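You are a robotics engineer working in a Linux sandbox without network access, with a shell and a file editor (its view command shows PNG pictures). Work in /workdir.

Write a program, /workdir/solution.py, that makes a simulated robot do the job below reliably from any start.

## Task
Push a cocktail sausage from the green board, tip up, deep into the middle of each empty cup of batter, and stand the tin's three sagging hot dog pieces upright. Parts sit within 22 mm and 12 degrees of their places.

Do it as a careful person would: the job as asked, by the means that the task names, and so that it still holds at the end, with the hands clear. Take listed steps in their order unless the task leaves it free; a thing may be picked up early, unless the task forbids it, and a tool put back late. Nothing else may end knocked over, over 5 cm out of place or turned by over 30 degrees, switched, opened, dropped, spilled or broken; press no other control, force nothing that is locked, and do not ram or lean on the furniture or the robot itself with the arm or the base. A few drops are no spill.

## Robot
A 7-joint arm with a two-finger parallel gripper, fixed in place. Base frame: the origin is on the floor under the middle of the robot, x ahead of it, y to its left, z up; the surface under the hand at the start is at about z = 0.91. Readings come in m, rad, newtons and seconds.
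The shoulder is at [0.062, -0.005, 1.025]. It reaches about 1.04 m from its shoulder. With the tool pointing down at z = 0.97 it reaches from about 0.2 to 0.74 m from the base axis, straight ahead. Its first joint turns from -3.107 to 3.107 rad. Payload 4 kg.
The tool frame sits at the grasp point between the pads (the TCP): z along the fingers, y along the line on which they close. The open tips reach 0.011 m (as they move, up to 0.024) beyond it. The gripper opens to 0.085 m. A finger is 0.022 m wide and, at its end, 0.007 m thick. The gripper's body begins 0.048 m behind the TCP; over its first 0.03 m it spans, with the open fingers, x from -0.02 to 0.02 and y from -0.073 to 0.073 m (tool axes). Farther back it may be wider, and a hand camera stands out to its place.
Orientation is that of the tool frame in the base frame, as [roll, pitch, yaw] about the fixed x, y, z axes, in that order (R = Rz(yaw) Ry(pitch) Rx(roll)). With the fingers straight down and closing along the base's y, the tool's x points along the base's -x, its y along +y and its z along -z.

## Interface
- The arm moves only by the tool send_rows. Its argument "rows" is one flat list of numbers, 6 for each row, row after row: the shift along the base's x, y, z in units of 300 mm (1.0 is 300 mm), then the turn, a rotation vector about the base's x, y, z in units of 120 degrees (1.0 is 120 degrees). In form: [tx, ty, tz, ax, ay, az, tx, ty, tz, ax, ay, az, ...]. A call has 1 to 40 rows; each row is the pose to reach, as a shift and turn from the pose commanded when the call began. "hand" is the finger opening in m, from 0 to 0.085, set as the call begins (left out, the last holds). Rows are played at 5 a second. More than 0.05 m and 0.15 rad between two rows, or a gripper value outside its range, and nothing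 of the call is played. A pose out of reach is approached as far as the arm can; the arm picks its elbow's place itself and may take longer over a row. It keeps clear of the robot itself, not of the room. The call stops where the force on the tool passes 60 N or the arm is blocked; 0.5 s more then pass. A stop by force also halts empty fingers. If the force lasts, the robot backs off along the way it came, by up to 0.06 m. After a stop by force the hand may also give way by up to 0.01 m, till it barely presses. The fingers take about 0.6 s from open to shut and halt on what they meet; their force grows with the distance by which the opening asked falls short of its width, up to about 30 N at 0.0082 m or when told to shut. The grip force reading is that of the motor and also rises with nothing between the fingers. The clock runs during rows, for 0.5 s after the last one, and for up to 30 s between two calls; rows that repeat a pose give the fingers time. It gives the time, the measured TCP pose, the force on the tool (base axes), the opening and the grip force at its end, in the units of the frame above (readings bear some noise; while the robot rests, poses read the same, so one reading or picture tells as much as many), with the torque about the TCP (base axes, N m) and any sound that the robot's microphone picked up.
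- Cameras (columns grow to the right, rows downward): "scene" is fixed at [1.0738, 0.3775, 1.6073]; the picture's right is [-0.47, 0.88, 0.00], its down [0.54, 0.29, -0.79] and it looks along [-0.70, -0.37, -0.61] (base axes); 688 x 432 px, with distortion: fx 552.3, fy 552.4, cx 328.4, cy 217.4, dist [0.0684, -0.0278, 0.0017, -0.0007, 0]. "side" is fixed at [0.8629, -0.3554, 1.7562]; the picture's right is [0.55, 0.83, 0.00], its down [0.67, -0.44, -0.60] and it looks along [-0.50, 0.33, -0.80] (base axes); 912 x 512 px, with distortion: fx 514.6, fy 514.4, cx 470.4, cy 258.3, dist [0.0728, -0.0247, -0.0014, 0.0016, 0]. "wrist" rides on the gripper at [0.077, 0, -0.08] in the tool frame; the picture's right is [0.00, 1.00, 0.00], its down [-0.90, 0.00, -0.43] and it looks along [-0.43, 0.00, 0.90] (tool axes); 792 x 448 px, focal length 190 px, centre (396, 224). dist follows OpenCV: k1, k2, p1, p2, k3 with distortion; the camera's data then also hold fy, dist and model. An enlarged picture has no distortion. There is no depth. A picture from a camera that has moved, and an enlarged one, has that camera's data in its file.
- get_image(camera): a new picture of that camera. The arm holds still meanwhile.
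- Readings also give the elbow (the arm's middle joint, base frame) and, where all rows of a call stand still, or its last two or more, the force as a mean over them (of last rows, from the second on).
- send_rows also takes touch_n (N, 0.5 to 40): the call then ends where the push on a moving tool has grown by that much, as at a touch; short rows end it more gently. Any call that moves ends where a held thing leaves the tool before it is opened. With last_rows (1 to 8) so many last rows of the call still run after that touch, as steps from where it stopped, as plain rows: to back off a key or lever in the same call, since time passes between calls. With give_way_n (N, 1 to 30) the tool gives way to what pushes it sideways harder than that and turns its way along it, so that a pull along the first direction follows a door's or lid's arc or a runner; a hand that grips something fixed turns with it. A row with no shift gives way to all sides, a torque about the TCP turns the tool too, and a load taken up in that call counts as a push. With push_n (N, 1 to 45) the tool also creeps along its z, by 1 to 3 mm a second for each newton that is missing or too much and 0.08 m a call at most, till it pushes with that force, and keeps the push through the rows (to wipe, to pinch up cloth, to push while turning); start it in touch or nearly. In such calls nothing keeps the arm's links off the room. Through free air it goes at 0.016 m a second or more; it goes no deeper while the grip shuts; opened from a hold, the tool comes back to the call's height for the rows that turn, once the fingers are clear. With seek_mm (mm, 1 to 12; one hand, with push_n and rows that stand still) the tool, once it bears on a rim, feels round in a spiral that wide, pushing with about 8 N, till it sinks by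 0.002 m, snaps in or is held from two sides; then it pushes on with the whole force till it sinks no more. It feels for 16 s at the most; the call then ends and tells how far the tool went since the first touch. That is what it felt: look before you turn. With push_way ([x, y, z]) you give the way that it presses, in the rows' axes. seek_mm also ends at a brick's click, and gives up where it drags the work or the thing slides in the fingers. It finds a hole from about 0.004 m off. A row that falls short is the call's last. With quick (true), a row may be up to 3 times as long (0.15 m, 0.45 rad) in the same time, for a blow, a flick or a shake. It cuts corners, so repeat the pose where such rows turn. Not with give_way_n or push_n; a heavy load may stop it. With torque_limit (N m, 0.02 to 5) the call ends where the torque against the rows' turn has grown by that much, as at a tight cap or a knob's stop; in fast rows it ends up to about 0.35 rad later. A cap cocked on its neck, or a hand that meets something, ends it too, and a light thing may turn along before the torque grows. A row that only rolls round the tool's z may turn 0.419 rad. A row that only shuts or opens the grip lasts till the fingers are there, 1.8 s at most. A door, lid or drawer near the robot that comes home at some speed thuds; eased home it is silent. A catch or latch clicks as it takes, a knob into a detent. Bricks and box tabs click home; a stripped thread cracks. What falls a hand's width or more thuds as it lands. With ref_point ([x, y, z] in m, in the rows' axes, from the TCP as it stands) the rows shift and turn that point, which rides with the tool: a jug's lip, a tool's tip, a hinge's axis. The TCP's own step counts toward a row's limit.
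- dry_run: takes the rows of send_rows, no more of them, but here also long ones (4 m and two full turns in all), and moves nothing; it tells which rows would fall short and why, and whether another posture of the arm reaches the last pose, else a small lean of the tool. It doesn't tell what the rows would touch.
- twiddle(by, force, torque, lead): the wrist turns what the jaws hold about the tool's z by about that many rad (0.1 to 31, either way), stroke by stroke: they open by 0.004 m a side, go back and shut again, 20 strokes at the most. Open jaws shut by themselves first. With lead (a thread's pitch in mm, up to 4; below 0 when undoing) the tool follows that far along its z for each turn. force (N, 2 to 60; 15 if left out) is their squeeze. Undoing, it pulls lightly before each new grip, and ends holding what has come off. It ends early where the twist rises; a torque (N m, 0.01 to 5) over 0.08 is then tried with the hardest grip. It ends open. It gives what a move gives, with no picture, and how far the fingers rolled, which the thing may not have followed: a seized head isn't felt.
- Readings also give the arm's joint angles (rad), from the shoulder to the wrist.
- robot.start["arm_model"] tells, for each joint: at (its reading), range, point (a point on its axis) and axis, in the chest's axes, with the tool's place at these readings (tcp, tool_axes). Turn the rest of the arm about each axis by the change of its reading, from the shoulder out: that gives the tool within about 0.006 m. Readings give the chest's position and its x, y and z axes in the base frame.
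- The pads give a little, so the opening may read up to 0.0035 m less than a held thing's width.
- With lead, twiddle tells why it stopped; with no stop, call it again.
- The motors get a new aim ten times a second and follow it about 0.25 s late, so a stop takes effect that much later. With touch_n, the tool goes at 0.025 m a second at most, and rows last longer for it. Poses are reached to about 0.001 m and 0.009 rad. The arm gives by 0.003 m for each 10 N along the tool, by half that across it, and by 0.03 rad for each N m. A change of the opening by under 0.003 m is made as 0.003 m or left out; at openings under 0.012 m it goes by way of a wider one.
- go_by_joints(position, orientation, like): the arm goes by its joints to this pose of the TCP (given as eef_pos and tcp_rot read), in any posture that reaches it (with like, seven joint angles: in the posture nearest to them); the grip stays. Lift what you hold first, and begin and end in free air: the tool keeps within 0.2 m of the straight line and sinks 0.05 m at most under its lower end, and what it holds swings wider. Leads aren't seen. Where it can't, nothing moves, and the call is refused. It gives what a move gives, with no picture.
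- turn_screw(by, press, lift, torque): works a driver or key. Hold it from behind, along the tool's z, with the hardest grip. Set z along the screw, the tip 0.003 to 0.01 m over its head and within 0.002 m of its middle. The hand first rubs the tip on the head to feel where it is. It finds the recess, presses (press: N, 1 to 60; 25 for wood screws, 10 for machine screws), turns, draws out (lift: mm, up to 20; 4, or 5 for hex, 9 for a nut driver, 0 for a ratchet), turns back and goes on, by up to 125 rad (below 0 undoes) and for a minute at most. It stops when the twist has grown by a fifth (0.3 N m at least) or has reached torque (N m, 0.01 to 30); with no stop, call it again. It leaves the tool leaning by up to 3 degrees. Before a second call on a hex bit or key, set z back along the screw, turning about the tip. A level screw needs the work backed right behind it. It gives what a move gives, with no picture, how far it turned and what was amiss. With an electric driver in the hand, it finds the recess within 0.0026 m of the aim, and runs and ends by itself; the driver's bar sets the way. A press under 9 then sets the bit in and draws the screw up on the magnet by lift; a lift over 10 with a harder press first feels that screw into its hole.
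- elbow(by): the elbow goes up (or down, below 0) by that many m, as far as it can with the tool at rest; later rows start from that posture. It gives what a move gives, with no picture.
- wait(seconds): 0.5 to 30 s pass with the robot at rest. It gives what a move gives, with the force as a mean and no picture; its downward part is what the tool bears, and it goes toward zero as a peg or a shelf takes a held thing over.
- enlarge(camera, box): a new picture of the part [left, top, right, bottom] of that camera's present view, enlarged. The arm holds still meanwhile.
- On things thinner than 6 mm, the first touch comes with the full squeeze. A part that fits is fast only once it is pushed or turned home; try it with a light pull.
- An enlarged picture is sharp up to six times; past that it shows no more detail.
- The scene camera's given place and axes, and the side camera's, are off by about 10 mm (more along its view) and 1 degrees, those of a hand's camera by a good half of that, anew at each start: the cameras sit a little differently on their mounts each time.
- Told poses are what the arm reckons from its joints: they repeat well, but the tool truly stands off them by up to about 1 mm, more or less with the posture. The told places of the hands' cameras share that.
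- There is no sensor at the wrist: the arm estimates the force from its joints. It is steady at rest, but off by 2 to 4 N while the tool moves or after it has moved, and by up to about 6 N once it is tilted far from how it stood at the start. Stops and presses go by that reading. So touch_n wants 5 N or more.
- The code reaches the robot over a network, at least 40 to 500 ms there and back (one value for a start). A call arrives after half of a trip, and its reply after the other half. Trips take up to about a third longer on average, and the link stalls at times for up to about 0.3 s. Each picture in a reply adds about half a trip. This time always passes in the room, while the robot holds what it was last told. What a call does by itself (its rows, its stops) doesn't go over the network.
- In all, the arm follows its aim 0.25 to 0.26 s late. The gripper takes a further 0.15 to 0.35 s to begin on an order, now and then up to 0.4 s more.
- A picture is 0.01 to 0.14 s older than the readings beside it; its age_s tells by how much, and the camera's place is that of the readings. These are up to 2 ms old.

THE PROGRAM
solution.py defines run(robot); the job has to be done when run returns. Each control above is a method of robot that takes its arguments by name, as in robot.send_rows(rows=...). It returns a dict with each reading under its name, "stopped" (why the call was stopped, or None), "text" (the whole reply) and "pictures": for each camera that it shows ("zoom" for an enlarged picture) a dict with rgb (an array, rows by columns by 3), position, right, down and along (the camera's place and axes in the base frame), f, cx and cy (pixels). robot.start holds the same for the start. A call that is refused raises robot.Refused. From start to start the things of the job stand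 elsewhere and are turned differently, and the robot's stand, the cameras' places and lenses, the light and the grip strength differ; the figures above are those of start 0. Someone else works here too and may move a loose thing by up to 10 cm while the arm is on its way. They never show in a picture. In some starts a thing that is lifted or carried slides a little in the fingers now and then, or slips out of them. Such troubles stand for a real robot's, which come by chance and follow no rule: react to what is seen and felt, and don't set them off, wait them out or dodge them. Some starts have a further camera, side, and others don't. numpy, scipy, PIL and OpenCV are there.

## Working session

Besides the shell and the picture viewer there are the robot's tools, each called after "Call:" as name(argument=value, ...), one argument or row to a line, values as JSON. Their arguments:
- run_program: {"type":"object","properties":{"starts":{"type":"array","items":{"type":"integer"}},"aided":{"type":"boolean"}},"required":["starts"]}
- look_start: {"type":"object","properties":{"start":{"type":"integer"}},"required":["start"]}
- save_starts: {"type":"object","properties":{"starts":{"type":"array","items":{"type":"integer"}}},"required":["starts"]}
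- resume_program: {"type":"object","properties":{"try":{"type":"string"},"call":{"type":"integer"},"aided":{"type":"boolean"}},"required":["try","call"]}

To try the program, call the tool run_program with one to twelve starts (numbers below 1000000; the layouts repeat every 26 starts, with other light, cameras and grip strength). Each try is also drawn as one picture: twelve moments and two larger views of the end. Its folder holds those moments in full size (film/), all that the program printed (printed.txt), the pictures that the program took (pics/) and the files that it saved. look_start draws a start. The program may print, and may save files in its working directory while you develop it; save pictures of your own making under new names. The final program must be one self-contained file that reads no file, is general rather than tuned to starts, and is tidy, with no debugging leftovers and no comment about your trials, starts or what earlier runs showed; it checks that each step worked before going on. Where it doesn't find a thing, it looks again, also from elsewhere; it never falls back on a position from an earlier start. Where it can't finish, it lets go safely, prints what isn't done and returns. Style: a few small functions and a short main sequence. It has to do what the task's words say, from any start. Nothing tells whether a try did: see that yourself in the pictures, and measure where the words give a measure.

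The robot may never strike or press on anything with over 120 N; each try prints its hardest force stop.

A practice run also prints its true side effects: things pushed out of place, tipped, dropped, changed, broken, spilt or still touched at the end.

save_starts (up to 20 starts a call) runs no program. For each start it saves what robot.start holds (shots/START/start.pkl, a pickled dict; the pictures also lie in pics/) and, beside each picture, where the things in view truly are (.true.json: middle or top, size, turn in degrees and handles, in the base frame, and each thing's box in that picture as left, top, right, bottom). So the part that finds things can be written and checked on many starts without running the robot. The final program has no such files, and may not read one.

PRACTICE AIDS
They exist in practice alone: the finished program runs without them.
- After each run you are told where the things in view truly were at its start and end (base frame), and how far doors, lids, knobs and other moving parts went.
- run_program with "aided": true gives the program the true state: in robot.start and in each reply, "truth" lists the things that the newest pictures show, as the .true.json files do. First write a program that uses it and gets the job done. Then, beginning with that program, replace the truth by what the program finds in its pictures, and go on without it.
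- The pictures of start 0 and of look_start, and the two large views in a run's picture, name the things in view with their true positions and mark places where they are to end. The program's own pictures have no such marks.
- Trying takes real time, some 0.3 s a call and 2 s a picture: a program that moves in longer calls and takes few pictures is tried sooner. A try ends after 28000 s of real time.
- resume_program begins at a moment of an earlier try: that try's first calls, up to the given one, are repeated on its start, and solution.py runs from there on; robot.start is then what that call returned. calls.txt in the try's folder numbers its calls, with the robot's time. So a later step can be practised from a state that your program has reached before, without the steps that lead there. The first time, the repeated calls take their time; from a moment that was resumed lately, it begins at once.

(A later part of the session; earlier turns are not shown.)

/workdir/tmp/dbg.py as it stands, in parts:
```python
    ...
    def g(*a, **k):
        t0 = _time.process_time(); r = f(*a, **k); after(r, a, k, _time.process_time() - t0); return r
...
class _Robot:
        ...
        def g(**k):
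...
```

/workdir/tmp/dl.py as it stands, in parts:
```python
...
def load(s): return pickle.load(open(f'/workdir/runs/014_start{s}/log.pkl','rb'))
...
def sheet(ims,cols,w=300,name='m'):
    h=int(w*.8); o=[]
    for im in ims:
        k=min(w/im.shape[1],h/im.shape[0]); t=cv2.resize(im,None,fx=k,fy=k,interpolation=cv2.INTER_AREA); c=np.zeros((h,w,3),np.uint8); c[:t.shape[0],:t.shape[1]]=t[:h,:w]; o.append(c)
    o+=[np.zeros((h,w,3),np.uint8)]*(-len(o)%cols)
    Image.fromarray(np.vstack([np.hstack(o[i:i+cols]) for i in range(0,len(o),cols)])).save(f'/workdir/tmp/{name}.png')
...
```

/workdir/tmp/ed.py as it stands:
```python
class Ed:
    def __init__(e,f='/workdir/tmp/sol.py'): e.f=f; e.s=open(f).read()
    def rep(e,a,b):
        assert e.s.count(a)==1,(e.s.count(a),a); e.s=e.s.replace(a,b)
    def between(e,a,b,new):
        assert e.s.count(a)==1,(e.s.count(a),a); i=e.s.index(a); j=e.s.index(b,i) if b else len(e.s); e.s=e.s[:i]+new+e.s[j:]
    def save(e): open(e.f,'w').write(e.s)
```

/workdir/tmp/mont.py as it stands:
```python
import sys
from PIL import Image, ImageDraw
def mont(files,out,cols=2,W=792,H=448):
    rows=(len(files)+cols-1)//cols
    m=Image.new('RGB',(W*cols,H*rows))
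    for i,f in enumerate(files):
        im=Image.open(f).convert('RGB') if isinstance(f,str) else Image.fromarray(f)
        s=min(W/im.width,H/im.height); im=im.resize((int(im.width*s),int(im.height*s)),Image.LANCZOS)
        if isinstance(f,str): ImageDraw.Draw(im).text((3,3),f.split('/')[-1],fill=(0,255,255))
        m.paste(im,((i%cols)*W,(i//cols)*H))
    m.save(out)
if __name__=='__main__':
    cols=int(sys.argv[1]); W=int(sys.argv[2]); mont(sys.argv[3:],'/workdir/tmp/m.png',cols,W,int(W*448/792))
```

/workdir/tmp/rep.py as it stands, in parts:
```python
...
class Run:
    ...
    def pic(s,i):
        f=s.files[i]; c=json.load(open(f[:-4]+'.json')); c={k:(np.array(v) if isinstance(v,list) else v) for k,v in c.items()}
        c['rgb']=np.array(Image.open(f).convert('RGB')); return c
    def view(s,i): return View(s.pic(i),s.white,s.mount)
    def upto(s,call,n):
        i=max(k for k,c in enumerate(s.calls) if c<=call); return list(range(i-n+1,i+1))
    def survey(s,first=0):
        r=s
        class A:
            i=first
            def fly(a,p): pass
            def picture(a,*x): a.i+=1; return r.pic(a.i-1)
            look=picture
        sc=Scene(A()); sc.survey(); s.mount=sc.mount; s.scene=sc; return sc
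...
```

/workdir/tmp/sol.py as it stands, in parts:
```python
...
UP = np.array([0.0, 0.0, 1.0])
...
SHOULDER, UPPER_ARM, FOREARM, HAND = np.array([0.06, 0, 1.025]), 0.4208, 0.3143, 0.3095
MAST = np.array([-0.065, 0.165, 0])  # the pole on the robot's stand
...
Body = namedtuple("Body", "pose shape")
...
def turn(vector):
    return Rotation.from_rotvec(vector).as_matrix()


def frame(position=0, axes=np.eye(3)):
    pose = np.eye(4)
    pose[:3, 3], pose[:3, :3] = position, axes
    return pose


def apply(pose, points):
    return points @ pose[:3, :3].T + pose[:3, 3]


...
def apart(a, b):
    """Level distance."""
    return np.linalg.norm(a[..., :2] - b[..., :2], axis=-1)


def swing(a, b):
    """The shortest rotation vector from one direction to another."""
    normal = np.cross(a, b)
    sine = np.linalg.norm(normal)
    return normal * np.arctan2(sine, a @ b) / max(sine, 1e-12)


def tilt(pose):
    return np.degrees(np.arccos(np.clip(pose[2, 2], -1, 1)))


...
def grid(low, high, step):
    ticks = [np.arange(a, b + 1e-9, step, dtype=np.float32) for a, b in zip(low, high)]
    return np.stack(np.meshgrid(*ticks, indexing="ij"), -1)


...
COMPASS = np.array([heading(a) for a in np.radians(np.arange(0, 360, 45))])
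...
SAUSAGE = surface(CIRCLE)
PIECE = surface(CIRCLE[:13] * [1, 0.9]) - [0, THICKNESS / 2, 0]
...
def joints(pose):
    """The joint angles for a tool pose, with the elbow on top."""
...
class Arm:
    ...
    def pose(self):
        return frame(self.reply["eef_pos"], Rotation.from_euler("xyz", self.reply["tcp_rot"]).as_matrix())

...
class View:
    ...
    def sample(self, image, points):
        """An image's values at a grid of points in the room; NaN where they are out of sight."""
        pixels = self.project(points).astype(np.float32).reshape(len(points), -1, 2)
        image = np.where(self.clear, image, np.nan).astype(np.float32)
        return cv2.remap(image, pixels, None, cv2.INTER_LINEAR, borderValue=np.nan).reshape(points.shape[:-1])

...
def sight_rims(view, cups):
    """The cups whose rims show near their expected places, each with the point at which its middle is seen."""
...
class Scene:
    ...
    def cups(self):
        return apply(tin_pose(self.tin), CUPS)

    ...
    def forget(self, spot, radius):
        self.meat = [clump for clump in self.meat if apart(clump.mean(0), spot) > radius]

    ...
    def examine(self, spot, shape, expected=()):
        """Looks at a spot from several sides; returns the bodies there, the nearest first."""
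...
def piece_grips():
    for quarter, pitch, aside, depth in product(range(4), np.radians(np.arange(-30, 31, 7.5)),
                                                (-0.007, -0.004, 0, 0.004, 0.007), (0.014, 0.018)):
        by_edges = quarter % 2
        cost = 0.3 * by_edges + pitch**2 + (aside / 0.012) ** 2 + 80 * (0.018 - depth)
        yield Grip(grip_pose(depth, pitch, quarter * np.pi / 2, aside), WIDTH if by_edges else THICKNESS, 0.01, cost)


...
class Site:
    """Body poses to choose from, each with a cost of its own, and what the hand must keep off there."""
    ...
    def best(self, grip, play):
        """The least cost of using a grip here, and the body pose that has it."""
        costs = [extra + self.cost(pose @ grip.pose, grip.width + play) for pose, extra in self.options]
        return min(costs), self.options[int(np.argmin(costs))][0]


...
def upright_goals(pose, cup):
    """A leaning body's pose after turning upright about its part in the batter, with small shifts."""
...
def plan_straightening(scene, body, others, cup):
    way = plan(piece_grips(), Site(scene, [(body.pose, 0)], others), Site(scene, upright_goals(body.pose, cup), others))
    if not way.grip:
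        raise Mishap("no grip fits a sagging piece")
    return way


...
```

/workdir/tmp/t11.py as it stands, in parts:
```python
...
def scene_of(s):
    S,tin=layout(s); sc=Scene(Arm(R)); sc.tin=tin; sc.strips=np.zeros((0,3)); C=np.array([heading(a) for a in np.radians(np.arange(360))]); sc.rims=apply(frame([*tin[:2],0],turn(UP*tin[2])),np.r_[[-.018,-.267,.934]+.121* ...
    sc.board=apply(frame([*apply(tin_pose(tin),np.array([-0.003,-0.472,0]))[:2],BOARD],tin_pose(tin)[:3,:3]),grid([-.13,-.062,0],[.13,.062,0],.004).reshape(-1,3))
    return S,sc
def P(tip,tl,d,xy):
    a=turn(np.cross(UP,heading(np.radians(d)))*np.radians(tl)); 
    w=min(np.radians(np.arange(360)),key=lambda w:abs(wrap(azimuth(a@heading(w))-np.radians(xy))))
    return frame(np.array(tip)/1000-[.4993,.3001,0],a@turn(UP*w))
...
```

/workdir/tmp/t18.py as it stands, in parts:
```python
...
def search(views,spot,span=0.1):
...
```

```bash
cd /workdir && cat tmp/rep.py tmp/dl.py tmp/t11.py; grep -n "plan cost" runs/015_start37/trace.txt | tail -4 | cut -c1-250; ls runs/017_start68/pics | sed -n 1,400p | grep -E "^(29[0-9]|43[0-4])"
```

```text
"""Replay helpers: pictures of a run by call number."""
import sys,json,glob,re; sys.path.insert(0,'/workdir/tmp')
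import numpy as np
from PIL import Image
from sol import *
import sol
from mont import mont
np.set_printoptions(precision=2,suppress=True,linewidth=190)
class Run:
    def __init__(s,d):
        s.d=d if '/' in d else glob.glob(f'/workdir/runs/{d}*')[0]
        calls=[l.split() for l in open(s.d+'/calls.txt')]
        s.files=[f for f in sorted(glob.glob(s.d+'/pics/*.png'),key=lambda f:int(f.split('/')[-1].split('_')[0])) if not f.split('/')[-1].startswith('000')]
        s.calls=[int(c[0]) for c in calls if c[3] in('enlarge','get_image')]
        s.kind=[c[3] for c in calls if c[3] in('enlarge','get_image')]
        assert len(s.calls)==len(s.files),(len(s.calls),len(s.files))
        s.white=counter_colour([View(s.pic(i),0,np.zeros(6)) for i in range(8)]); s.mount=np.zeros(6)
    def pic(s,i):
        f=s.files[i]; c=json.load(open(f[:-4]+'.json')); c={k:(np.array(v) if isinstance(v,list) else v) for k,v in c.items()}
        c['rgb']=np.array(Image.open(f).convert('RGB')); return c
    def view(s,i): return View(s.pic(i),s.white,s.mount)
    def upto(s,call,n):
        i=max(k for k,c in enumerate(s.calls) if c<=call); return list(range(i-n+1,i+1))
    def survey(s,first=0):
        r=s
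        class A:
            i=first
            def fly(a,p): pass
            def picture(a,*x): a.i+=1; return r.pic(a.i-1)
            look=picture
        sc=Scene(A()); sc.survey(); s.mount=sc.mount; s.scene=sc; return sc
def draw(v,bodies,floor=0):
    im=v.picture['rgb'].copy()
    for b in bodies:
        for p in v.project(apply(b.pose,v.outline(b,floor))): cv2.circle(im,(int(p[0]*16),int(p[1]*16)),18,(0,255,255),-1,cv2.LINE_AA,4)
    return im
def heat(x,lo=-0.6,hi=0.8): return cv2.applyColorMap((np.clip((x-lo)/(hi-lo),0,1)*255).astype(np.uint8),cv2.COLORMAP_TURBO)[...,::-1].copy()
import sys,pickle; sys.path.insert(0,'/workdir/tmp')
from sol import *
import sol
from PIL import Image
np.set_printoptions(precision=2,suppress=True,linewidth=190)
STARTS=(0,3,4,7,8,13)
def load(s): return pickle.load(open(f'/workdir/runs/014_start{s}/log.pkl','rb'))
def views(l): return [View(p,l['white'],l['mount']) for p in l['pics']]
def sheet(ims,cols,w=300,name='m'):
    h=int(w*.8); o=[]
    for im in ims:
        k=min(w/im.shape[1],h/im.shape[0]); t=cv2.resize(im,None,fx=k,fy=k,interpolation=cv2.INTER_AREA); c=np.zeros((h,w,3),np.uint8); c[:t.shape[0],:t.shape[1]]=t[:h,:w]; o.append(c)
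    o+=[np.zeros((h,w,3),np.uint8)]*(-len(o)%cols)
    Image.fromarray(np.vstack([np.hstack(o[i:i+cols]) for i in range(0,len(o),cols)])).save(f'/workdir/tmp/{name}.png')
def crop(v,p,r=0.045,im=None):
    im=v.picture['rgb'] if im is None else im
    c=v.project(p); n=int(r/v.pixel_size(p)); return cv2.getRectSubPix(im,(int(2.5*n),2*n),(float(c[0]),float(c[1])))
if __name__=='__main__':
    ims=[]
    for s in STARTS:
        for l in load(s):
            if l['tag']=='drop' and l['k']%2==int(sys.argv[1]): ims+=[crop(v,np.array(l['t']['centre']),0.04) for v in views(l)[0:4:2]]
    sheet(ims,6,260)
# every view point and plan in all layouts, from the truth
import sys,json,glob,time; sys.path.insert(0,'/workdir/tmp')
from sol import *
import sol
np.set_printoptions(precision=2,suppress=True,linewidth=190)
def layout(s):
    T={}
    for f in glob.glob(f'/workdir/shots/{s}/pics/*.true.json'):
        for t in json.load(open(f))['things']: T[(t['name'],tuple(t['centre']))]=t
    S=[t for t in T.values() if t['name']=='cocktail sausage']
    t=[t for t in T.values() if t['name']=='hot dog piece' and t.get('tilt')==45][0]
    a=np.radians(t['yaw']-174); a=wrap(a); c=np.r_[t['centre'][:2],0]+turn(UP*a)@[0.046,0.027,0]
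    return S,np.r_[c[:2],a]
class R: start=dict(eef_pos=[.4,0,1.2],tcp_rot=[np.pi,0,0])
def scene_of(s):
    S,tin=layout(s); sc=Scene(Arm(R)); sc.tin=tin; sc.strips=np.zeros((0,3)); C=np.array([heading(a) for a in np.radians(np.arange(360))]); sc.rims=apply(frame([*tin[:2],0],turn(UP*tin[2])),np.r_[[-.018,-.267,.934]+.121*C,[.209,.279,1.019]+.161*C])
    sc.board=apply(frame([*apply(tin_pose(tin),np.array([-0.003,-0.472,0]))[:2],BOARD],tin_pose(tin)[:3,:3]),grid([-.13,-.062,0],[.13,.062,0],.004).reshape(-1,3))
    return S,sc
def P(tip,tl,d,xy):
    a=turn(np.cross(UP,heading(np.radians(d)))*np.radians(tl)); 
    w=min(np.radians(np.arange(360)),key=lambda w:abs(wrap(azimuth(a@heading(w))-np.radians(xy))))
    return frame(np.array(tip)/1000-[.4993,.3001,0],a@turn(UP*w))
PIECES={7:[P([450.6,256.4,959],44.5,-103,172),P([461.2,307.5,972],6.5,-128,9)],8:[P([426.8,376.1,967.5],28.5,-174,141),P([462.7,405.4,975.7],10.5,141,-14)],11:[P([351.8,371.5,958.3],35.7,-161,-153),P([382.3,402.4,967],5,108,-1)]}
def d(w): return 'c%.1f p%.0f w%.0f'%(w.cost,180-tilt(w.grip.pose),w.grip.width*1000)
if __name__=='__main__':
  for s in map(int,sys.argv[1:]):
    S,sc=scene_of(s); t0=time.time(); sp=[]; out=[]
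    for Q,size,sides in [(np.array(t['centre']),.05,[(0,0,.2),(2.1,0,.2),(-2.1,0,.2)]) for t in S]+[(c,.05,[(x,0,.2) for x in (0,2.1,-2.1)]) for c in sc.cups]+[(tin_pose(sc.tin)[:3,3],.16,((1.5, 1.5, 0.04), (0, 0, 0.1), (np.pi, 0, 0.1), (-1.5, -1.5, 0.04)))]:
        D=np.array([apply(next(sc.arm.viewpoints(Q,size,*x)),CAMERA)-Q for x in sides]); U=D/np.linalg.norm(D,axis=1)[:,None]; sp.append(np.degrees(np.arccos((U@U.T).min())))
    T=frame([*sc.tin[:2],0],turn(UP*sc.tin[2])); pcs={k:[Body(T@p,PIECE) for p in v] for k,v in PIECES.items()}
    sc.meat=[apply(b.pose,b.shape) for v in pcs.values() for b in v]
    B=[]
    for t in sorted(S,key=lambda t:-t['centre'][2]):
        c=np.array(t['centre']); ax=UP
        if t['tilt']>45:
            ax=heading(np.radians(t['yaw']+90)); near=sc.board[apart(sc.board,c).argmin()]; ax*=np.sign(ax@(c-near))
        B.append(Body(pointing(c+ax*.023,ax),SAUSAGE))
    sc.meat+=[apply(b.pose,b.shape) for b in B]
    for b in B:
        sc.forget(middle(b.pose),.015); sc.piece_cups=[7,8,11]; cup=sc.open_cups()[0]; o=[]
        for k in range(4):
            try: w=plan_sausage(sc,b,[],cup)
            except Mishap: o.append('FAIL'); break
            o.append(d(w)); b=sc.settled(Body(w.goal,SAUSAGE))
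            if sc.on_tin(middle(w.goal)): sc.finish(cup,[b]); break
        if cup==2: out.append('[yaw%.0f %s]'%(np.degrees(wrap(azimuth((w.goal@w.grip.pose)[:3,0])-sc.tin[2])),o[-1]))
        if len(o)>1 or w.cost>2.5 or 'FAIL' in o: out.append('>'.join(o))
    for k,(a,b) in pcs.items():
        sc.forget(sc.cups[k],.042)
        try: w=plan_straightening(sc,a,[b],sc.cups[k]); out.append('| '+d(w)+' m%.1f'%cramp(w.start@w.grip.pose)); sc.meat+=[apply(w.goal,PIECE),apply(b.pose,PIECE)]
        except Mishap: out.append('| FAIL')
    print(s,'spread %.0f'%min(sp[:-1]),np.linalg.norm(D[:,:2],axis=1),*out,'%.0fs'%(time.time()-t0),flush=True)
135:   plan cost 0.87 w 20 gcost 0.00 pitch 0 tip in tool [ 0.  -0.   3.5] q [ 1.1 -0.   1.3  0. ] [ 1.7 -0.   1.1  1.3] to tip [173.1 403.4 959. ] mid [173.1 403.4 936. ] tilt 0.0 dir 0 xyaw 150 cpu 0.3
152:   plan cost 5.09 w 20 gcost 1.23 pitch 30 tip in tool [ 0.  -0.  11.4] q [ 1.9 -0.2  0.9  1.1] [1.2 0.3 1.7 0.6] to tip [123.5 451.1 966.2] mid [123.5 451.1 943.2] tilt 0.0 dir -96 xyaw -141 cpu 1.0
168:   plan cost 2.32 w 9 gcost 0.59 pitch 22 tip in tool [-9.4  0.  10.6] q [ 1.8 -0.1  0.7 -1.2] [ 1.3 -0.4  1.4 -1.1] to tip [ 50.2 512.8 968.6] mid [ 50.2 512.8 945.6] tilt 0.0 dir -35 xyaw -172 cpu 0.8
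185:   plan cost 5.34 w 9 gcost 0.81 pitch 22 tip in tool [ 1.6  0.  10.6] q [ 1.8  0.3  0.9 -0.8] [ 1.2 -0.1  1.7 -0.3] to tip [ -1.9 455.7 962.3] mid [ -1.9 455.7 939.3] tilt 0.0 dir -95 xyaw -107 cpu 0.2
291_zoom.json
291_zoom.png
295_zoom.json
295_zoom.png
298_zoom.json
298_zoom.png
432_zoom.json
432_zoom.png
```

```bash
cd /workdir && grep -n -B22 -A12 "1.925, -0.941" runs/017_start62/trace.txt | cut -c1-250 | head -60
```

```text
6-      tip [235.3 -21.7 958.5] mid [235.3 -21.7 935.5] tilt 0.0 dir 0 xyaw 0
7-   plan cost 2.50 w 20 gcost 0.24 pitch 20 tip in tool [ 6.8 -0.   4.7] q [ 2.1 -0.2  1.2  2.6] [ 0.8 -0.   1.1  0.1] to tip [476.3 635.5 959. ] mid [476.3 635.5 936. ] tilt 0.0 dir 0 xyaw 60 cpu 0.3
8-   [49] shows True [-2.2  0.4  1.3]
9-   [50] feel 0.0 err [-0.4 -0.3  0.2] F [1.3, -1.8, 3.2] w 0.0363 0.0 dq [-1.   0.2 -1.3 -0.   0.3 -0.  -0.4]
10-   [51] holds True 0.0189 13.8
11-   [54] holds True 0.0189 14.5
12-   [55] tin_in_place False []
13-Looking again: the tin has been moved
14-   [55] holds True 0.0189 14.5
15-   [60] STOP stopped in row 13: the force on the tool changed by as much as was asked; the commanded pose now lies on the r [2.0, -1.0, 3.0] 0.0189 [0.2762, 0.0763, 0.9684]
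16-   [60] feel 49.4 err [ 0.4 -0.1 49.4] F [2.0, -1.0, 3.0] w 0.0189 14.0 dq [ 0.1 -0.   0.1  0.   0.  -0.  -0. ]
17-220 [99] survey tin [350.4 549.6] 0.4 mount [ 0.3 -0.3  0.3] [ 6.4 -0.2  9.6] board [346.2  76.9 919. ] 1955 rims [ -20.3 -265.5  211.7  276.8] open [2, 5, 1, 10, 4, 0, 9, 3, 6] finished [] cpu 3
18-    clumps [(37, 302, 517, 947), (76, 309, 558, 948), (126, 228, 650, 947), (132, 208, 625, 945), (69, 281, 82, 948), (83, 285, 628, 944), (95, 380, 26, 944), (104, 367, 124, 946), (213, 310, 653, 950), (154, 531, 197, 935), (139, 554, 273, 933), 
19-250 [108] examine [280.6  82.  947.6] cpu 0.4 errs [0.39, 0.41, 0.66, 0.7]
20-      tip [281.6  83.  964. ] mid [281.6  83.  941. ] tilt 0.0 dir 0 xyaw 0
21-   plan cost 2.11 w 20 gcost 0.24 pitch 20 tip in tool [ 6.8 -0.   4.7] q [ 2.   0.2  1.2 -2.6] [ 0.7 -0.   1.1  0.1] to tip [475.4 637.1 959. ] mid [475.4 637.1 936. ] tilt 0.0 dir 0 xyaw 60 cpu 0.3
22-   [112] shows True [-2.4  1.3  2.3]
23-   [113] feel 0.0 err [ 0.3 -0.1 -0.6] F [5.2, 0.2, 1.6] w 0.0361 0.0 dq [-2.3 -1.4 -1.  -0.  -0.9  0.5  1.6]
24-   [114] holds True 0.0189 14.3
25-   [117] holds True 0.0189 14.1
26-   [118] tin_in_place True []
27-   [120] feel 0.0 err [0.1 0.5 0.1] F [2.3, 0.2, 3.4] w 0.0189 14.4 dq [-2.9 -2.  -1.9 -0.  -1.1  0.3  0.4]
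28:   [124] refused go_by_joints it found no way there; nothing moved [0.4 0.6 1.1] [ 1.   0.7  0.   0.7  0.   1.4 -0. ] [-1.925, -0.941, -1.874, 0.552, -1.115, 1.63, 0.37]
29:   [124] refused go_by_joints it found no way there; nothing moved [0.5 0.6 1.1] [ 0.9  0.7  0.   0.7  0.   1.4 -0. ] [-1.925, -0.941, -1.874, 0.552, -1.115, 1.63, 0.37]
30-318 [132] examine [475.4 637.1 936. ] cpu 0.4 errs [0.24, 0.24, 0.25, 0.28, 0.28, 0.28]
31-      tip [476.6 636.9 961.5] mid [475.6 638.4 938.6] tilt 4.7 dir -56 xyaw -8
32-335 [141] examine [380.1  26.  944.1] cpu 0.4 errs [0.39, 0.39, 0.51, 0.52]
33-      tip [379.1  25.6 965.2] mid [379.1  25.6 942.2] tilt 0.0 dir 0 xyaw 0
34-   plan cost 1.82 w 20 gcost 0.24 pitch 20 tip in tool [ 6.8 -0.   4.7] q [ 2.  -0.4  1.1  2. ] [ 1.  -0.1  1.   0.3] to tip [391.6 636.5 959. ] mid [391.6 636.5 936. ] tilt 0.0 dir 0 xyaw 75 cpu 0.2
35-   [145] shows True [-2.3  0.5  1.1]
36-   [146] feel 0.0 err [ 0.1  0.1 -0.5] F [2.2, -0.1, 2.0] w 0.0361 0.2 dq [-0.1  0.  -0.2 -0.   0.  -0.  -0. ]
37-   [147] holds True 0.0189 14.0
38-   [150] holds True 0.0189 13.6
39-   [151] tin_in_place True [2.8 1.8]
40-   [153] feel 0.0 err [-0.1  0.4  0.3] F [0.5, -1.2, 2.2] w 0.0189 14.1 dq [-0.1  0.  -0.3 -0.   0.3  0.  -0.1]
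41-388 [165] examine [391.6 636.5 936. ] cpu 0.3 errs [0.23, 0.24, 0.24, 0.26, 0.27, 0.27]
```

```bash
cd /workdir && cat > tmp/t31.py <<'E'
from t11 import *
def Q(tip,tl,d,xy):
    p=P(tip,tl,d,xy); p[:3,3]=np.array(tip)/1000; return p
S,sc=scene_of(11); sc.tin=np.array([.1405,.4955,np.radians(45.2)])
a=Body(Q([-15,441.3,958],38.1,-118,-105),PIECE); b=Body(Q([-14.6,485.2,966.9],4.2,123,44),PIECE)
sc.meat=[apply(frame([*sc.cups[k][:2],.959]),SAUSAGE) for k in (0,1,2,3,4,5,6,9,10)]
o=Site(sc,[(a.pose,0)],[b]); g=Site(sc,upright_goals(a.pose,sc.cups[11]),[b])
def why(pose):
    out=[]
    for n,p in (('at',pose),('back',pose@frame(-UP*.05)),('up',frame(UP*.07)@pose)):
        q, hand = joints(p), apply(p, np.outer(np.linspace(-HAND, 0, 4), UP))
        c=dict(q0=abs(q[0])<2,q3=0.5<q[3]<2.42,sing=np.cos(q[4])*np.sin(q[5])>.2,q5=q[5]<1.98,q6=abs(q[6])<2.6,sh=apart(hand,SHOULDER).min()>.13,mast=apart(hand,MAST).min()>.16)
        out+=[f'{n}:{k}' for k,v in c.items() if not v]
    return out,np.round(joints(pose),2),round(apart(apply(pose@frame(-UP*.05), np.outer(np.linspace(-HAND, 0, 4), UP)),MAST).min(),3)
for gr in piece_grips():
    t=np.linalg.inv(gr.pose)[:3,3]
    p=a.pose@gr.pose; w=why(p)
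    sc.arm.reaches=lambda p:True
    c1=o.best(gr,gr.play)[0]; c2=g.best(gr,gr.play/2)
    if np.isfinite(c1+c2[0]) and c1+c2[0]+gr.cost<7: print('%.1f'%(c1+c2[0]+gr.cost),gr.width,'%.0f'%(180-tilt(gr.pose)),t*1000,w,why(c2[1]@gr.pose)[0])
E
cd tmp && python3 t31.py | sort -n | head -24; cat /workdir/shots/0/pics/*scene*.true.json | head -c 0; python3 - <<'E'
import pickle
s=pickle.load(open('/workdir/shots/11/start.pkl','rb')); print({k:v for k,v in s.items() if k in('arm_model',)})
E
```

```text
5.5 0.009 30 [ 0.    0.   11.38] ([], array([ 1.86,  0.37,  0.  ,  1.68,  0.19,  1.06, -0.72]), np.float64(0.243)) ['back:q5', 'up:q5']
5.9 0.009 8 [-1.83  0.    9.62] (['at:q0', 'at:mast', 'back:q0', 'back:mast', 'up:q0', 'up:mast'], array([ 2.05,  0.24,  0.  ,  2.03,  0.73,  0.71, -1.32]), np.float64(0.124)) []
6.0 0.009 15 [-3.62  0.    9.98] (['back:q0'], array([ 1.98,  0.27,  0.  ,  1.91,  0.49,  0.8 , -1.05]), np.float64(0.162)) []
6.0 0.009 22 [-1.36  0.   10.57] ([], array([ 1.91,  0.31,  0.  ,  1.8 ,  0.32,  0.92, -0.86]), np.float64(0.201)) []
6.1 0.009 30 [-0.   -0.   11.38] ([], array([1.86, 0.37, 0.  , 1.68, 0.19, 1.06, 2.42]), np.float64(0.243)) ['at:q6', 'back:q5', 'back:q6', 'up:q5', 'up:q6']
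6.3 0.009 8 [ 1.83 -0.    9.62] (['at:q0', 'at:mast', 'back:q0', 'back:mast', 'up:q0', 'up:mast'], array([2.05, 0.24, 0.  , 2.03, 0.73, 0.71, 1.82]), np.float64(0.124)) ['at:q6', 'back:q6', 'up:q6']
6.5 0.009 0 [-0.   0.   9.5] (['at:q0', 'at:mast', 'back:q0', 'back:mast', 'up:q0', 'up:mast'], array([ 2.13,  0.23,  0.  ,  2.14,  1.02,  0.68, -1.67]), np.float64(0.094)) []
6.5 0.009 15 [ 3.62 -0.    9.98] (['back:q0'], array([1.98, 0.27, 0.  , 1.91, 0.49, 0.8 , 2.09]), np.float64(0.162)) ['at:q6', 'back:q6', 'up:q6']
6.6 0.009 22 [ 1.36 -0.   10.57] ([], array([1.91, 0.31, 0.  , 1.8 , 0.32, 0.92, 2.28]), np.float64(0.201)) ['at:q6', 'back:q6', 'up:q6']
6.7 0.009 22 [ 1.36  0.   10.57] (['at:q0', 'at:sing', 'at:q6', 'at:mast', 'back:q0', 'back:q3', 'back:sing', 'back:mast', 'up:q0', 'up:sing', 'up:mast'], array([ 2.36,  0.4 ,  0.  ,  2.42,  1.74,  0.97, -2.65]), np.float64(0.076)) ['back:mast']
6.7 0.009 8 [-2.35  0.    5.65] (['at:q0', 'at:mast', 'back:q0', 'back:mast', 'up:q0', 'up:mast'], array([ 2.04,  0.25,  0.  ,  2.03,  0.73,  0.7 , -1.33]), np.float64(0.126)) []
6.8 0.009 0 [ 0.  -0.   9.5] (['at:q0', 'at:mast', 'back:q0', 'back:mast', 'up:q0', 'up:mast'], array([2.13, 0.23, 0.  , 2.14, 1.02, 0.68, 1.47]), np.float64(0.094)) ['at:q6', 'back:q6', 'up:q6']
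6.9 0.009 0 [-0.   0.   5.5] (['at:q0', 'at:mast', 'back:q0', 'back:mast', 'up:q0', 'up:mast'], array([ 2.12,  0.24,  0.  ,  2.14,  1.03,  0.67, -1.68]), np.float64(0.095)) []
6.9 0.009 15 [-0.38  0.    9.98] (['at:q0', 'at:sing', 'at:mast', 'back:q0', 'back:sing', 'back:mast', 'up:q0', 'up:sing', 'up:mast'], array([ 2.28,  0.31,  0.  ,  2.33,  1.57,  0.81, -2.36]), np.float64(0.074)) []
7.0 0.009 15 [ 0.38 -0.    9.98] (['at:q0', 'at:sing', 'at:mast', 'back:q0', 'back:sing', 'back:mast', 'up:q0', 'up:sing', 'up:mast'], array([2.28, 0.31, 0.  , 2.33, 1.57, 0.81, 0.78]), np.float64(0.074)) []
7.0 0.009 8 [-2.17 -0.    9.62] (['at:q0', 'at:sing', 'at:mast', 'back:q0', 'back:mast', 'up:q0', 'up:mast'], array([ 2.2 ,  0.25,  0.  ,  2.24,  1.32,  0.71, -2.02]), np.float64(0.078)) []
{'arm_model': {'at': [1.58912, 0.11135, 0.32795, 1.24425, -0.03543, 1.78826, 1.87064], 'range': [[-3.05433, 3.05433], [-2.19911, 2.19911], [-3.05433, 3.05433], [0.03491, 2.53073], [-3.05433, 3.05433], [-2.04204, 2.04204], [-3.05433, 3.05433]], 'point': [[0.06, 0.0, -0.1284], [0.0654, 0.0001, 0.0], [0.0713, 0.0236, 0.2091], [0.0648, 0.0489, 0.4179], [0.1188, 0.2451, 0.4634], [0.1491, 0.3439, 0.4866], [0.1493, 0.3445, 0.3192]], 'axis': [[0.0, 0.0, 1.0], [-0.9998, -0.0183, 0.0], [0.002, -0.1111, -0.9938], [-0.9524, 0.3026, -0.0358], [-0.288, -0.9322, -0.2192], [-0.9554, 0.2954, -0.0012], [-0.0022, -0.003, 1.0]], 'slides': [False, False, False, False, False, False, False], 'tcp': [0.1496, 0.3449, 0.1771], 'tool_axes': [[-1.0, 0.0, -0.0022], [0.0, 1.0, 0.003], [0.0022, 0.003, -1.0]]}}
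```

```bash
cd /workdir/tmp && cat > t32.py <<'E'
from rep import *
from dl import sheet
r=Run('017_start68'); ims=[r.pic(i)['rgb'] for i in r.upto(299,4)]+[r.pic(i)['rgb'] for i in r.upto(432,4)]
sheet(ims,4,380)
E
python3 t32.py
```

```text
(no output)
```

View /workdir/tmp/m.png

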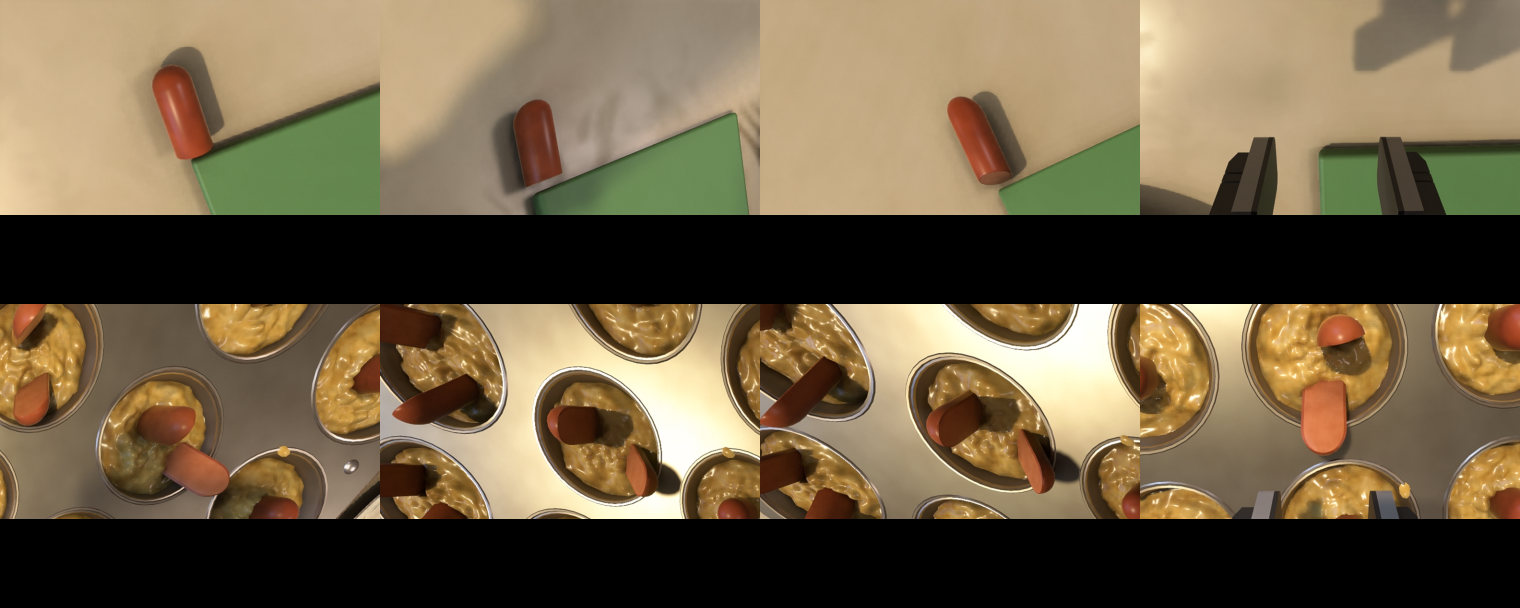

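```bash
cd /workdir && grep -v "shows True" runs/017_start68/trace.txt | sed -n '1,2p;85,200p' | cut -c1-330 | grep -v "holds True\|feel 0.0\|refused" | head -80
```

```text
   [0] holds False 0.0853 0.1
56 [36] survey tin [212.6 423.9] 45.6 mount [-0.1  0.6 -0.5] [ -0.7  -3.8 -10.5] board [546.1  89.  919. ] 1991 rims [ -20.2 -265.1  206.3  281.2] open [2, 5, 1, 10, 4, 0, 9, 3, 6] finished [] cpu 3
478 [287] examine [303.8 393.2 936. ] cpu 0.3 errs [0.21, 0.22, 0.23, 0.31, 0.31, 0.32]
      tip [304.2 392.1 959.6] mid [303.8 392.6 936.6] tilt 1.6 dir -46 xyaw -5
492 [296] examine [614.3 238.1 922.2] cpu 0.3 errs [0.26, 0.26, 0.67, 0.67, 1.09, 1.41]
      tip [633.2 254.8 920. ] mid [616.6 238.9 920. ] tilt 90.0 dir 44 xyaw 44
   plan cost 12.27 w 20 gcost 4.93 pitch 90 tip in tool [20. -0. 16.] q [ 1.  -0.   1.3  0.4] [ 1.7 -0.   1.   1.5] to tip [496.5  62.6 929. ] mid [496.5  39.6 929. ] tilt 90.0 dir 90 xyaw 90 cpu 2.8
   [299] shows False [nan nan nan]
Looking again: it is no longer where it was seen
   [299] holds False 0.036 0.1
553 [338] survey tin [212.7 423.9] 45.2 mount [-0.   0.4 -0.1] [ -0.1  -3.3 -10.5] board [545.   87.1 919. ] 2001 rims [ -18.4 -265.3  207.1  279.7] open [6] finished [0, 1, 2, 3, 4, 5, 9, 10] cpu 3
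    clumps [(61, 114, 433, 952), (17, 203, 366, 949), (112, 241, 451, 949), (89, 181, 404, 951), (129, 238, 573, 947), (104, 302, 392, 947), (131, 59, 411, 950), (128, 300, 514, 946), (152, 363, 451, 949), (135, 180, 513, 946), (106, 186, 273, 945), (121, 56, 378, 945), (128, 123, 333, 945), (269, 114, 472, 950), (234, 695, 247,
570 [347] examine [694.5 246.6 923.1] cpu 0.3 errs [0.14, 0.14, 0.53, 0.54, 1.19, 1.33]
      tip [711.7 226.3 920. ] mid [697.3 244.2 920. ] tilt 90.0 dir -51 xyaw -51
   plan cost 14.79 w 20 gcost 7.37 pitch 110 tip in tool [-18.8  -0.   26.4] q [0.7 0.3 1.4 1.7] [1.1 0.3 1.4 1.1] to tip [594.4 113.7 929. ] mid [594.4 136.7 929. ] tilt 90.0 dir -90 xyaw 61 cpu 3.1
616 [369] examine [594.4 136.7 929. ] cpu 0.4 errs [0.25, 0.25, 0.25, 0.59, 0.6, 0.6, 0.93, 1.0]
      tip [597.3 114.1 929. ] mid [597.1 137.1 929. ] tilt 90.0 dir -89 xyaw -89
   plan cost 3.99 w 20 gcost 1.52 pitch 50 tip in tool [-15.3  -0.   10.1] q [ 1.4 -0.7  1.3  2. ] [ 1.2 -0.6  1.8 -0.6] to tip [495.6  37.4 965. ] mid [495.6  37.4 942. ] tilt 0.0 dir 0 xyaw -60 cpu 0.3
662 [392] examine [495.6  37.4 942. ] cpu 0.4 errs [0.37, 0.38, 0.4, 0.59, 0.65, 0.66]
      tip [496.6  36.9 964.7] mid [496.6  36.9 941.7] tilt 0.0 dir 0 xyaw 0
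   plan cost 0.80 w 20 gcost 0.00 pitch 0 tip in tool [ 0.  -0.   3.5] q [ 1.6 -0.   1.1 -0.1] [ 1.8 -0.   1.  -0.3] to tip [244.6 333.2 959. ] mid [244.6 333.2 936. ] tilt 0.0 dir 0 xyaw 45 cpu 0.3
   [400] tin_in_place True [0.4 1.  0.4 0.7 1.  0.6]
699 [414] examine [244.6 333.2 936. ] cpu 0.4 errs [0.21, 0.22, 0.23, 0.32, 0.33, 0.33, 0.85, 1.01]
      tip [245.  332.7 960.8] mid [245.  332.1 937.8] tilt 1.4 dir 97 xyaw -5
      tip [205.7 361.7 962.6] mid [199.4 373.  943.6] tilt 34.2 dir -61 xyaw 25
718 [429] examine [183.2 394.2 939.5] cpu 1.1 errs [0.32, 0.32, 0.32, 0.32, 0.36, 0.37, 0.57, 0.57]
      tip [181.  402.4 971.7] mid [180.3 404.5 948.9] tilt 5.5 dir -73 xyaw 51
      tip [209.3 358.6 958.7] mid [200.3 371.7 942.1] tilt 43.7 dir -55 xyaw -142
   plan cost 5.29 w 20 gcost 1.23 pitch 30 tip in tool [ 0.  -0.  11.4] q [ 2.  -0.3  0.9  1.4] [1.5 0.3 1.5 0.7] to tip [194.8 380.6 965.4] mid [194.8 380.6 942.4] tilt 0.0 dir -112 xyaw -140 cpu 0.8
   [434] holds False 0.015 0.0
Looking again: the grip missed
   [434] holds False 0.015 0.0
786 [473] survey tin [212.7 424.1] 45.5 mount [ 0.   0.4 -0.4] [  0.3  -3.3 -10.3] board [545.   87.5 919. ] 2008 rims [ -19.6 -265.3  208.2  284.4] open [] finished [0, 1, 2, 3, 4, 5, 6, 9, 10] cpu 3
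    clumps [(63, 112, 433, 951), (35, 198, 371, 950), (102, 240, 452, 949), (99, 301, 392, 947), (122, 56, 411, 949), (125, 236, 573, 947), (90, 243, 332, 946), (142, 362, 451, 949), (124, 299, 513, 946), (135, 180, 512, 947), (110, 185, 273, 944), (122, 122, 333, 945), (154, 56, 378, 945), (124, 178, 404, 946), (283, 112, 472, 
810 [488] examine [183.3 394.2 939.5] cpu 1.1 errs [0.27, 0.27, 0.36, 0.36, 0.42, 0.49, 0.49, 0.66]
      tip [181.1 402.4 971.7] mid [180.7 404.5 948.8] tilt 5.5 dir -80 xyaw 51
      tip [205.9 364.2 963.6] mid [199.  374.1 944. ] tilt 31.7 dir -55 xyaw -140
   plan cost 2.91 w 20 gcost 0.62 pitch 0 tip in tool [-0.  -0.   9.5] q [ 2.  -0.7  0.9  2. ] [ 1.7 -0.   1.1  1. ] to tip [193.4 382.2 964.8] mid [193.4 382.2 941.8] tilt 0.0 dir -67 xyaw -139 cpu 1.0
852 [514] examine [183.3 394.2 939.5] cpu 0.8 errs [0.38, 0.48, 0.88, 1.04, 1.19, 1.39, 1.4, 1.42]
      tip [181.  402.4 971.9] mid [180.6 404.6 949. ] tilt 5.7 dir -80 xyaw 50
      tip [194.1 381.9 961.6] mid [194.5 382.5 938.6] tilt 1.8 dir -118 xyaw -139
870 [529] examine [121.6 455.  939.5] cpu 1.1 errs [0.25, 0.25, 0.28, 0.33, 0.4, 0.55, 0.56, 0.56]
      tip [112.1 472.4 974.9] mid [116.5 472.6 952.3] tilt 11.1 dir -177 xyaw 32
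      tip [107.9 425.5 967. ] mid [114.7 434.3 946.8] tilt 28.7 dir -128 xyaw -174
   plan cost 2.30 w 9 gcost 0.59 pitch 22 tip in tool [-9.4  0.  10.6] q [ 2.  -0.2  0.7 -0.9] [ 1.5 -0.3  1.4 -0.9] to tip [121.1 442.4 967.5] mid [121.1 442.4 944.5] tilt 0.0 dir -72 xyaw -170 cpu 1.1
   [536] STOP stopped in row 5: the force on the tool changed by as much as was asked; the commanded pose now lies on the ro [0.2, 0.6, 1.5] 0.0088 [0.1341, 0.4455, 0.9727]
   [536] feel 6.6 err [0.5 0.9 6.5] F [0.2, 0.6, 1.5] w 0.0088 15.5 dq [ 0. -0.  0.  0. -0.  0.  0.]
911 [555] examine [121.6 455.  939.5] cpu 1.2 errs [0.22, 0.23, 0.23, 0.23, 0.23, 0.28, 0.28, 0.43]
      tip [121.2 441.9 968.5] mid [121.8 442.5 945.5] tilt 2.2 dir -133 xyaw -168
      tip [112.1 472.3 975. ] mid [116.6 472.7 952.5] tilt 11.3 dir -175 xyaw 31
928 [570] examine [ 62.8 395.3 939.5] cpu 1.2 errs [0.24, 0.24, 0.29, 0.29, 0.29, 0.69, 0.78, 0.78]
      tip [ 58.  369.8 958.3] mid [ 63.9 381.8 939.6] tilt 35.5 dir -116 xyaw -107
      tip [ 57.9 413.1 967. ] mid [ 58.4 412.1 944.1] tilt 2.8 dir 113 xyaw 45
   plan cost 4.79 w 9 gcost 0.93 pitch 30 tip in tool [ 0.   0.  11.4] q [ 1.9  0.1  1.  -0.5] [ 1.3 -0.1  1.7 -0.2] to tip [ 67.6 383.2 960.2] mid [ 67.6 383.2 937.2] tilt 0.0 dir -86 xyaw -109 cpu 0.2
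963 [596] examine [ 62.8 395.3 939.5] cpu 1.3 errs [0.21, 0.22, 0.22, 0.29, 0.3, 0.31, 0.31, 0.63]
      tip [ 69.  383.1 960.5] mid [ 67.8 384.4 937.5] tilt 4.2 dir -47 xyaw -105
      tip [ 57.9 413.1 967.1] mid [ 58.6 412.1 944.1] tilt 3.0 dir 123 xyaw 45
   [596] holds False 0.0143 0.1
1016 [632] survey tin [212.6 424. ] 45.2 mount [-0.1  0.4 -0.1] [  0.4  -3.7 -10.8] board [545.   87.1 919. ] 2002 rims [ -18.3 -265.4  209.7  282.6] open [] finished [0, 1, 2, 3, 4, 5, 6, 7, 8, 9, 10, 11] cpu 3
    clumps [(112, 242, 451, 950), (132, 238, 573, 948), (99, 303, 392, 948), (84, 67, 384, 951), (98, 244, 332, 947), (153, 363, 451, 950), (129, 300, 514, 946), (136, 181, 513, 947), (110, 194, 384, 953), (122, 124, 333, 947), (111, 186, 273, 946), (156, 122, 444, 953), (169, 54, 412, 946), (142, 177, 405, 941), (358, 109, 474,
   [632] holds False 0.0143 0.1
```

```bash
cd /workdir/tmp && python3 - <<'E'
from ed import Ed
e=Ed()
e.between('def upright_goals(pose, cup):','def plan_straightening','''def upright_goals(pose, cup):
    """A leaning body's poses after turning upright about its part in the batter or, at a cost, halfway there."""
    length = np.clip((pose[2, 3] - 0.928) / pose[2, 2], 0.025, 0.045)
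    pivot = apply(pose, -UP * length)
    for part, shift in product((1, 0.5), [np.zeros(3), *0.003 * COMPASS, *0.006 * COMPASS]):
        goal = frame(pivot + shift, turn(part * swing(pose[:3, 2], UP)) @ pose[:3, :3]) @ frame(UP * (length - 0.005))
        yield goal, 12 * (1 - part) + 100 * np.linalg.norm(shift) + 300 * max(0, apart(pivot + shift, cup) - 0.016)


''')
e.save()
E
cat > t33.py <<'E'
from rep import *
import time
r=Run('017_start63'); first=r.upto(455,12)[0]; sc=r.survey(first); print(sc.tin, [ (len(c),np.round(c.mean(0)*1000)) for c in sc.meat])
ids=r.upto(470,5); it=iter(ids); sc.arm.look=lambda *a: r.pic(next(it))
B=sc.examine(sc.cups[11],PIECE); sc.forget(sc.cups[11],.042)
class R: start=dict(eef_pos=[.4,0,1.2],tcp_rot=[np.pi,0,0])
sc.arm=Arm(R); w,*o=sorted(B,key=lambda b:-tilt(b.pose))
for k in range(3):
    t=time.time(); p=plan_straightening(sc,w,o,sc.cups[11]); print(tilt(w.pose),p.cost,180-tilt(p.grip.pose),p.grip.width,tilt(p.goal),p.goal[:3,3]*1000,time.time()-t); w=Body(p.goal,PIECE)
    if tilt(w.pose)<12: break
E
python3 t33.py
```

```text
[0.14 0.5  0.79] [(185, array([ 50., 515., 953.])), (153, array([231., 465., 947.])), (145, array([290., 524., 946.])), (228, array([-12., 482., 950.])), (170, array([109., 586., 947.])), (173, array([227., 586., 945.])), (161, array([169., 526., 946.])), (205, array([163., 649., 946.])), (172, array([ 51., 408., 945.])), (162, array([112., 345., 945.])), (180, array([171., 406., 945.])), (308, array([-19., 452., 942.])), (387, array([ 37., 544., 946.])), (611, array([111., 469., 946.]))]
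38.018613682443 9.905259066218546 30.0 0.009 19.00930684122151 [ -8.98 446.16 959.36] 0.31404948234558105
19.00930684122151 4.166435882557707 15.0 0.009 8.537736462515939e-07 [ -3.93 455.71 956.17] 0.7987594604492188
```

```bash
cd /workdir/tmp && cat > t34.py <<'E'
from rep import *
import re,sys
from multiprocessing import Pool
def f(d):
    r=Run(d); sc=r.survey(); out=[]
    for l in open(r.d+'/trace.txt'):
        m=re.search(r'\[(\d+)\] tin_in_place',l)
        if m:
            v=sc.view(r.pic(r.upto(int(m[1]),1)[0])); span=np.array([.054,.054,0]); n=0
            for cup in sc.cups:
                patch=grid(cup-span,cup+span,.001)[:,:,0]; n+=np.isnan(v.sample(v.redness,patch)).mean()<.35
            e=[apart(sc.cups[c],p) for c,p in sight_rims(v,sc.cups)]
            out.append('%d/%d/%d'%(np.sum(np.less(e,.008)),len(e),n))
    return d[-11:]+' '+' '.join(out)
for o in Pool(4).imap(f,sorted(glob.glob('/workdir/runs/017*')+glob.glob('/workdir/runs/015*'))): print(o)
E
OMP_NUM_THREADS=1 python3 t34.py
```

```text
015_start16 8/8/8 8/8/8 8/8/8 8/8/8 8/8/8
015_start36 4/4/4 2/2/2 7/7/7 6/6/6 7/7/7 8/8/8 8/9/9 7/7/7 7/8/8
015_start37 6/6/6 6/6/6 9/9/9 9/9/9 6/6/6 8/8/8 10/10/10 7/7/7 8/8/8
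015_start39 4/4/4 3/3/3 7/7/7 8/9/9 6/6/6 8/8/8 8/8/8 8/9/9 7/7/7 9/9/9
015_start43 4/4/4 6/6/6 6/6/6 6/6/6 6/6/6 8/8/8 9/9/9 9/9/9 6/6/6
015_start45 6/6/6 6/6/6 9/9/9 6/6/6 6/6/6 8/8/8 9/10/10 8/8/8 6/6/6
015_start48 6/6/6 6/6/6 6/6/6 9/9/9 6/6/6 6/6/6 8/8/8 6/6/6 9/9/9 10/10/10
015_start49 6/6/6 6/6/6 9/9/9 9/9/9 6/6/6 8/8/8 6/6/6 9/9/9 9/9/9
017_start62 0/0/0 0/0/0 2/2/2 4/4/4 9/9/9 6/6/6 9/9/9 7/8/8 6/6/6 8/8/8
017_start63 1/1/1 7/7/7 3/3/3 8/9/9 7/7/7 3/3/3 6/6/6 9/9/9 9/9/9
017_start68 3/3/3 6/6/6 3/3/3 6/6/6 6/6/6 3/3/3 6/6/6 7/7/7 6/6/6
017_start71 0/0/0 0/0/0 6/6/6 3/3/3 6/6/6 6/6/6 3/3/3 8/9/9 7/7/7 6/6/6
017_start73 3/3/3 6/6/6 3/3/3 9/9/9 6/6/6 3/3/3 10/10/10 9/9/9 10/10/10
017_start74 3/3/3 6/6/6 9/9/9 3/3/3 6/6/6 6/6/6 3/3/3 8/8/8 6/6/6
017_start78 0/0/0 0/0/0 6/6/6 4/4/4 6/6/6 6/6/6 3/3/3 6/6/6 7/7/7 6/6/6
017_start80 0/0/0 0/0/0 6/6/6 2/2/2 6/6/6 6/6/6 8/8/8 6/6/6 7/7/7 9/9/9
```

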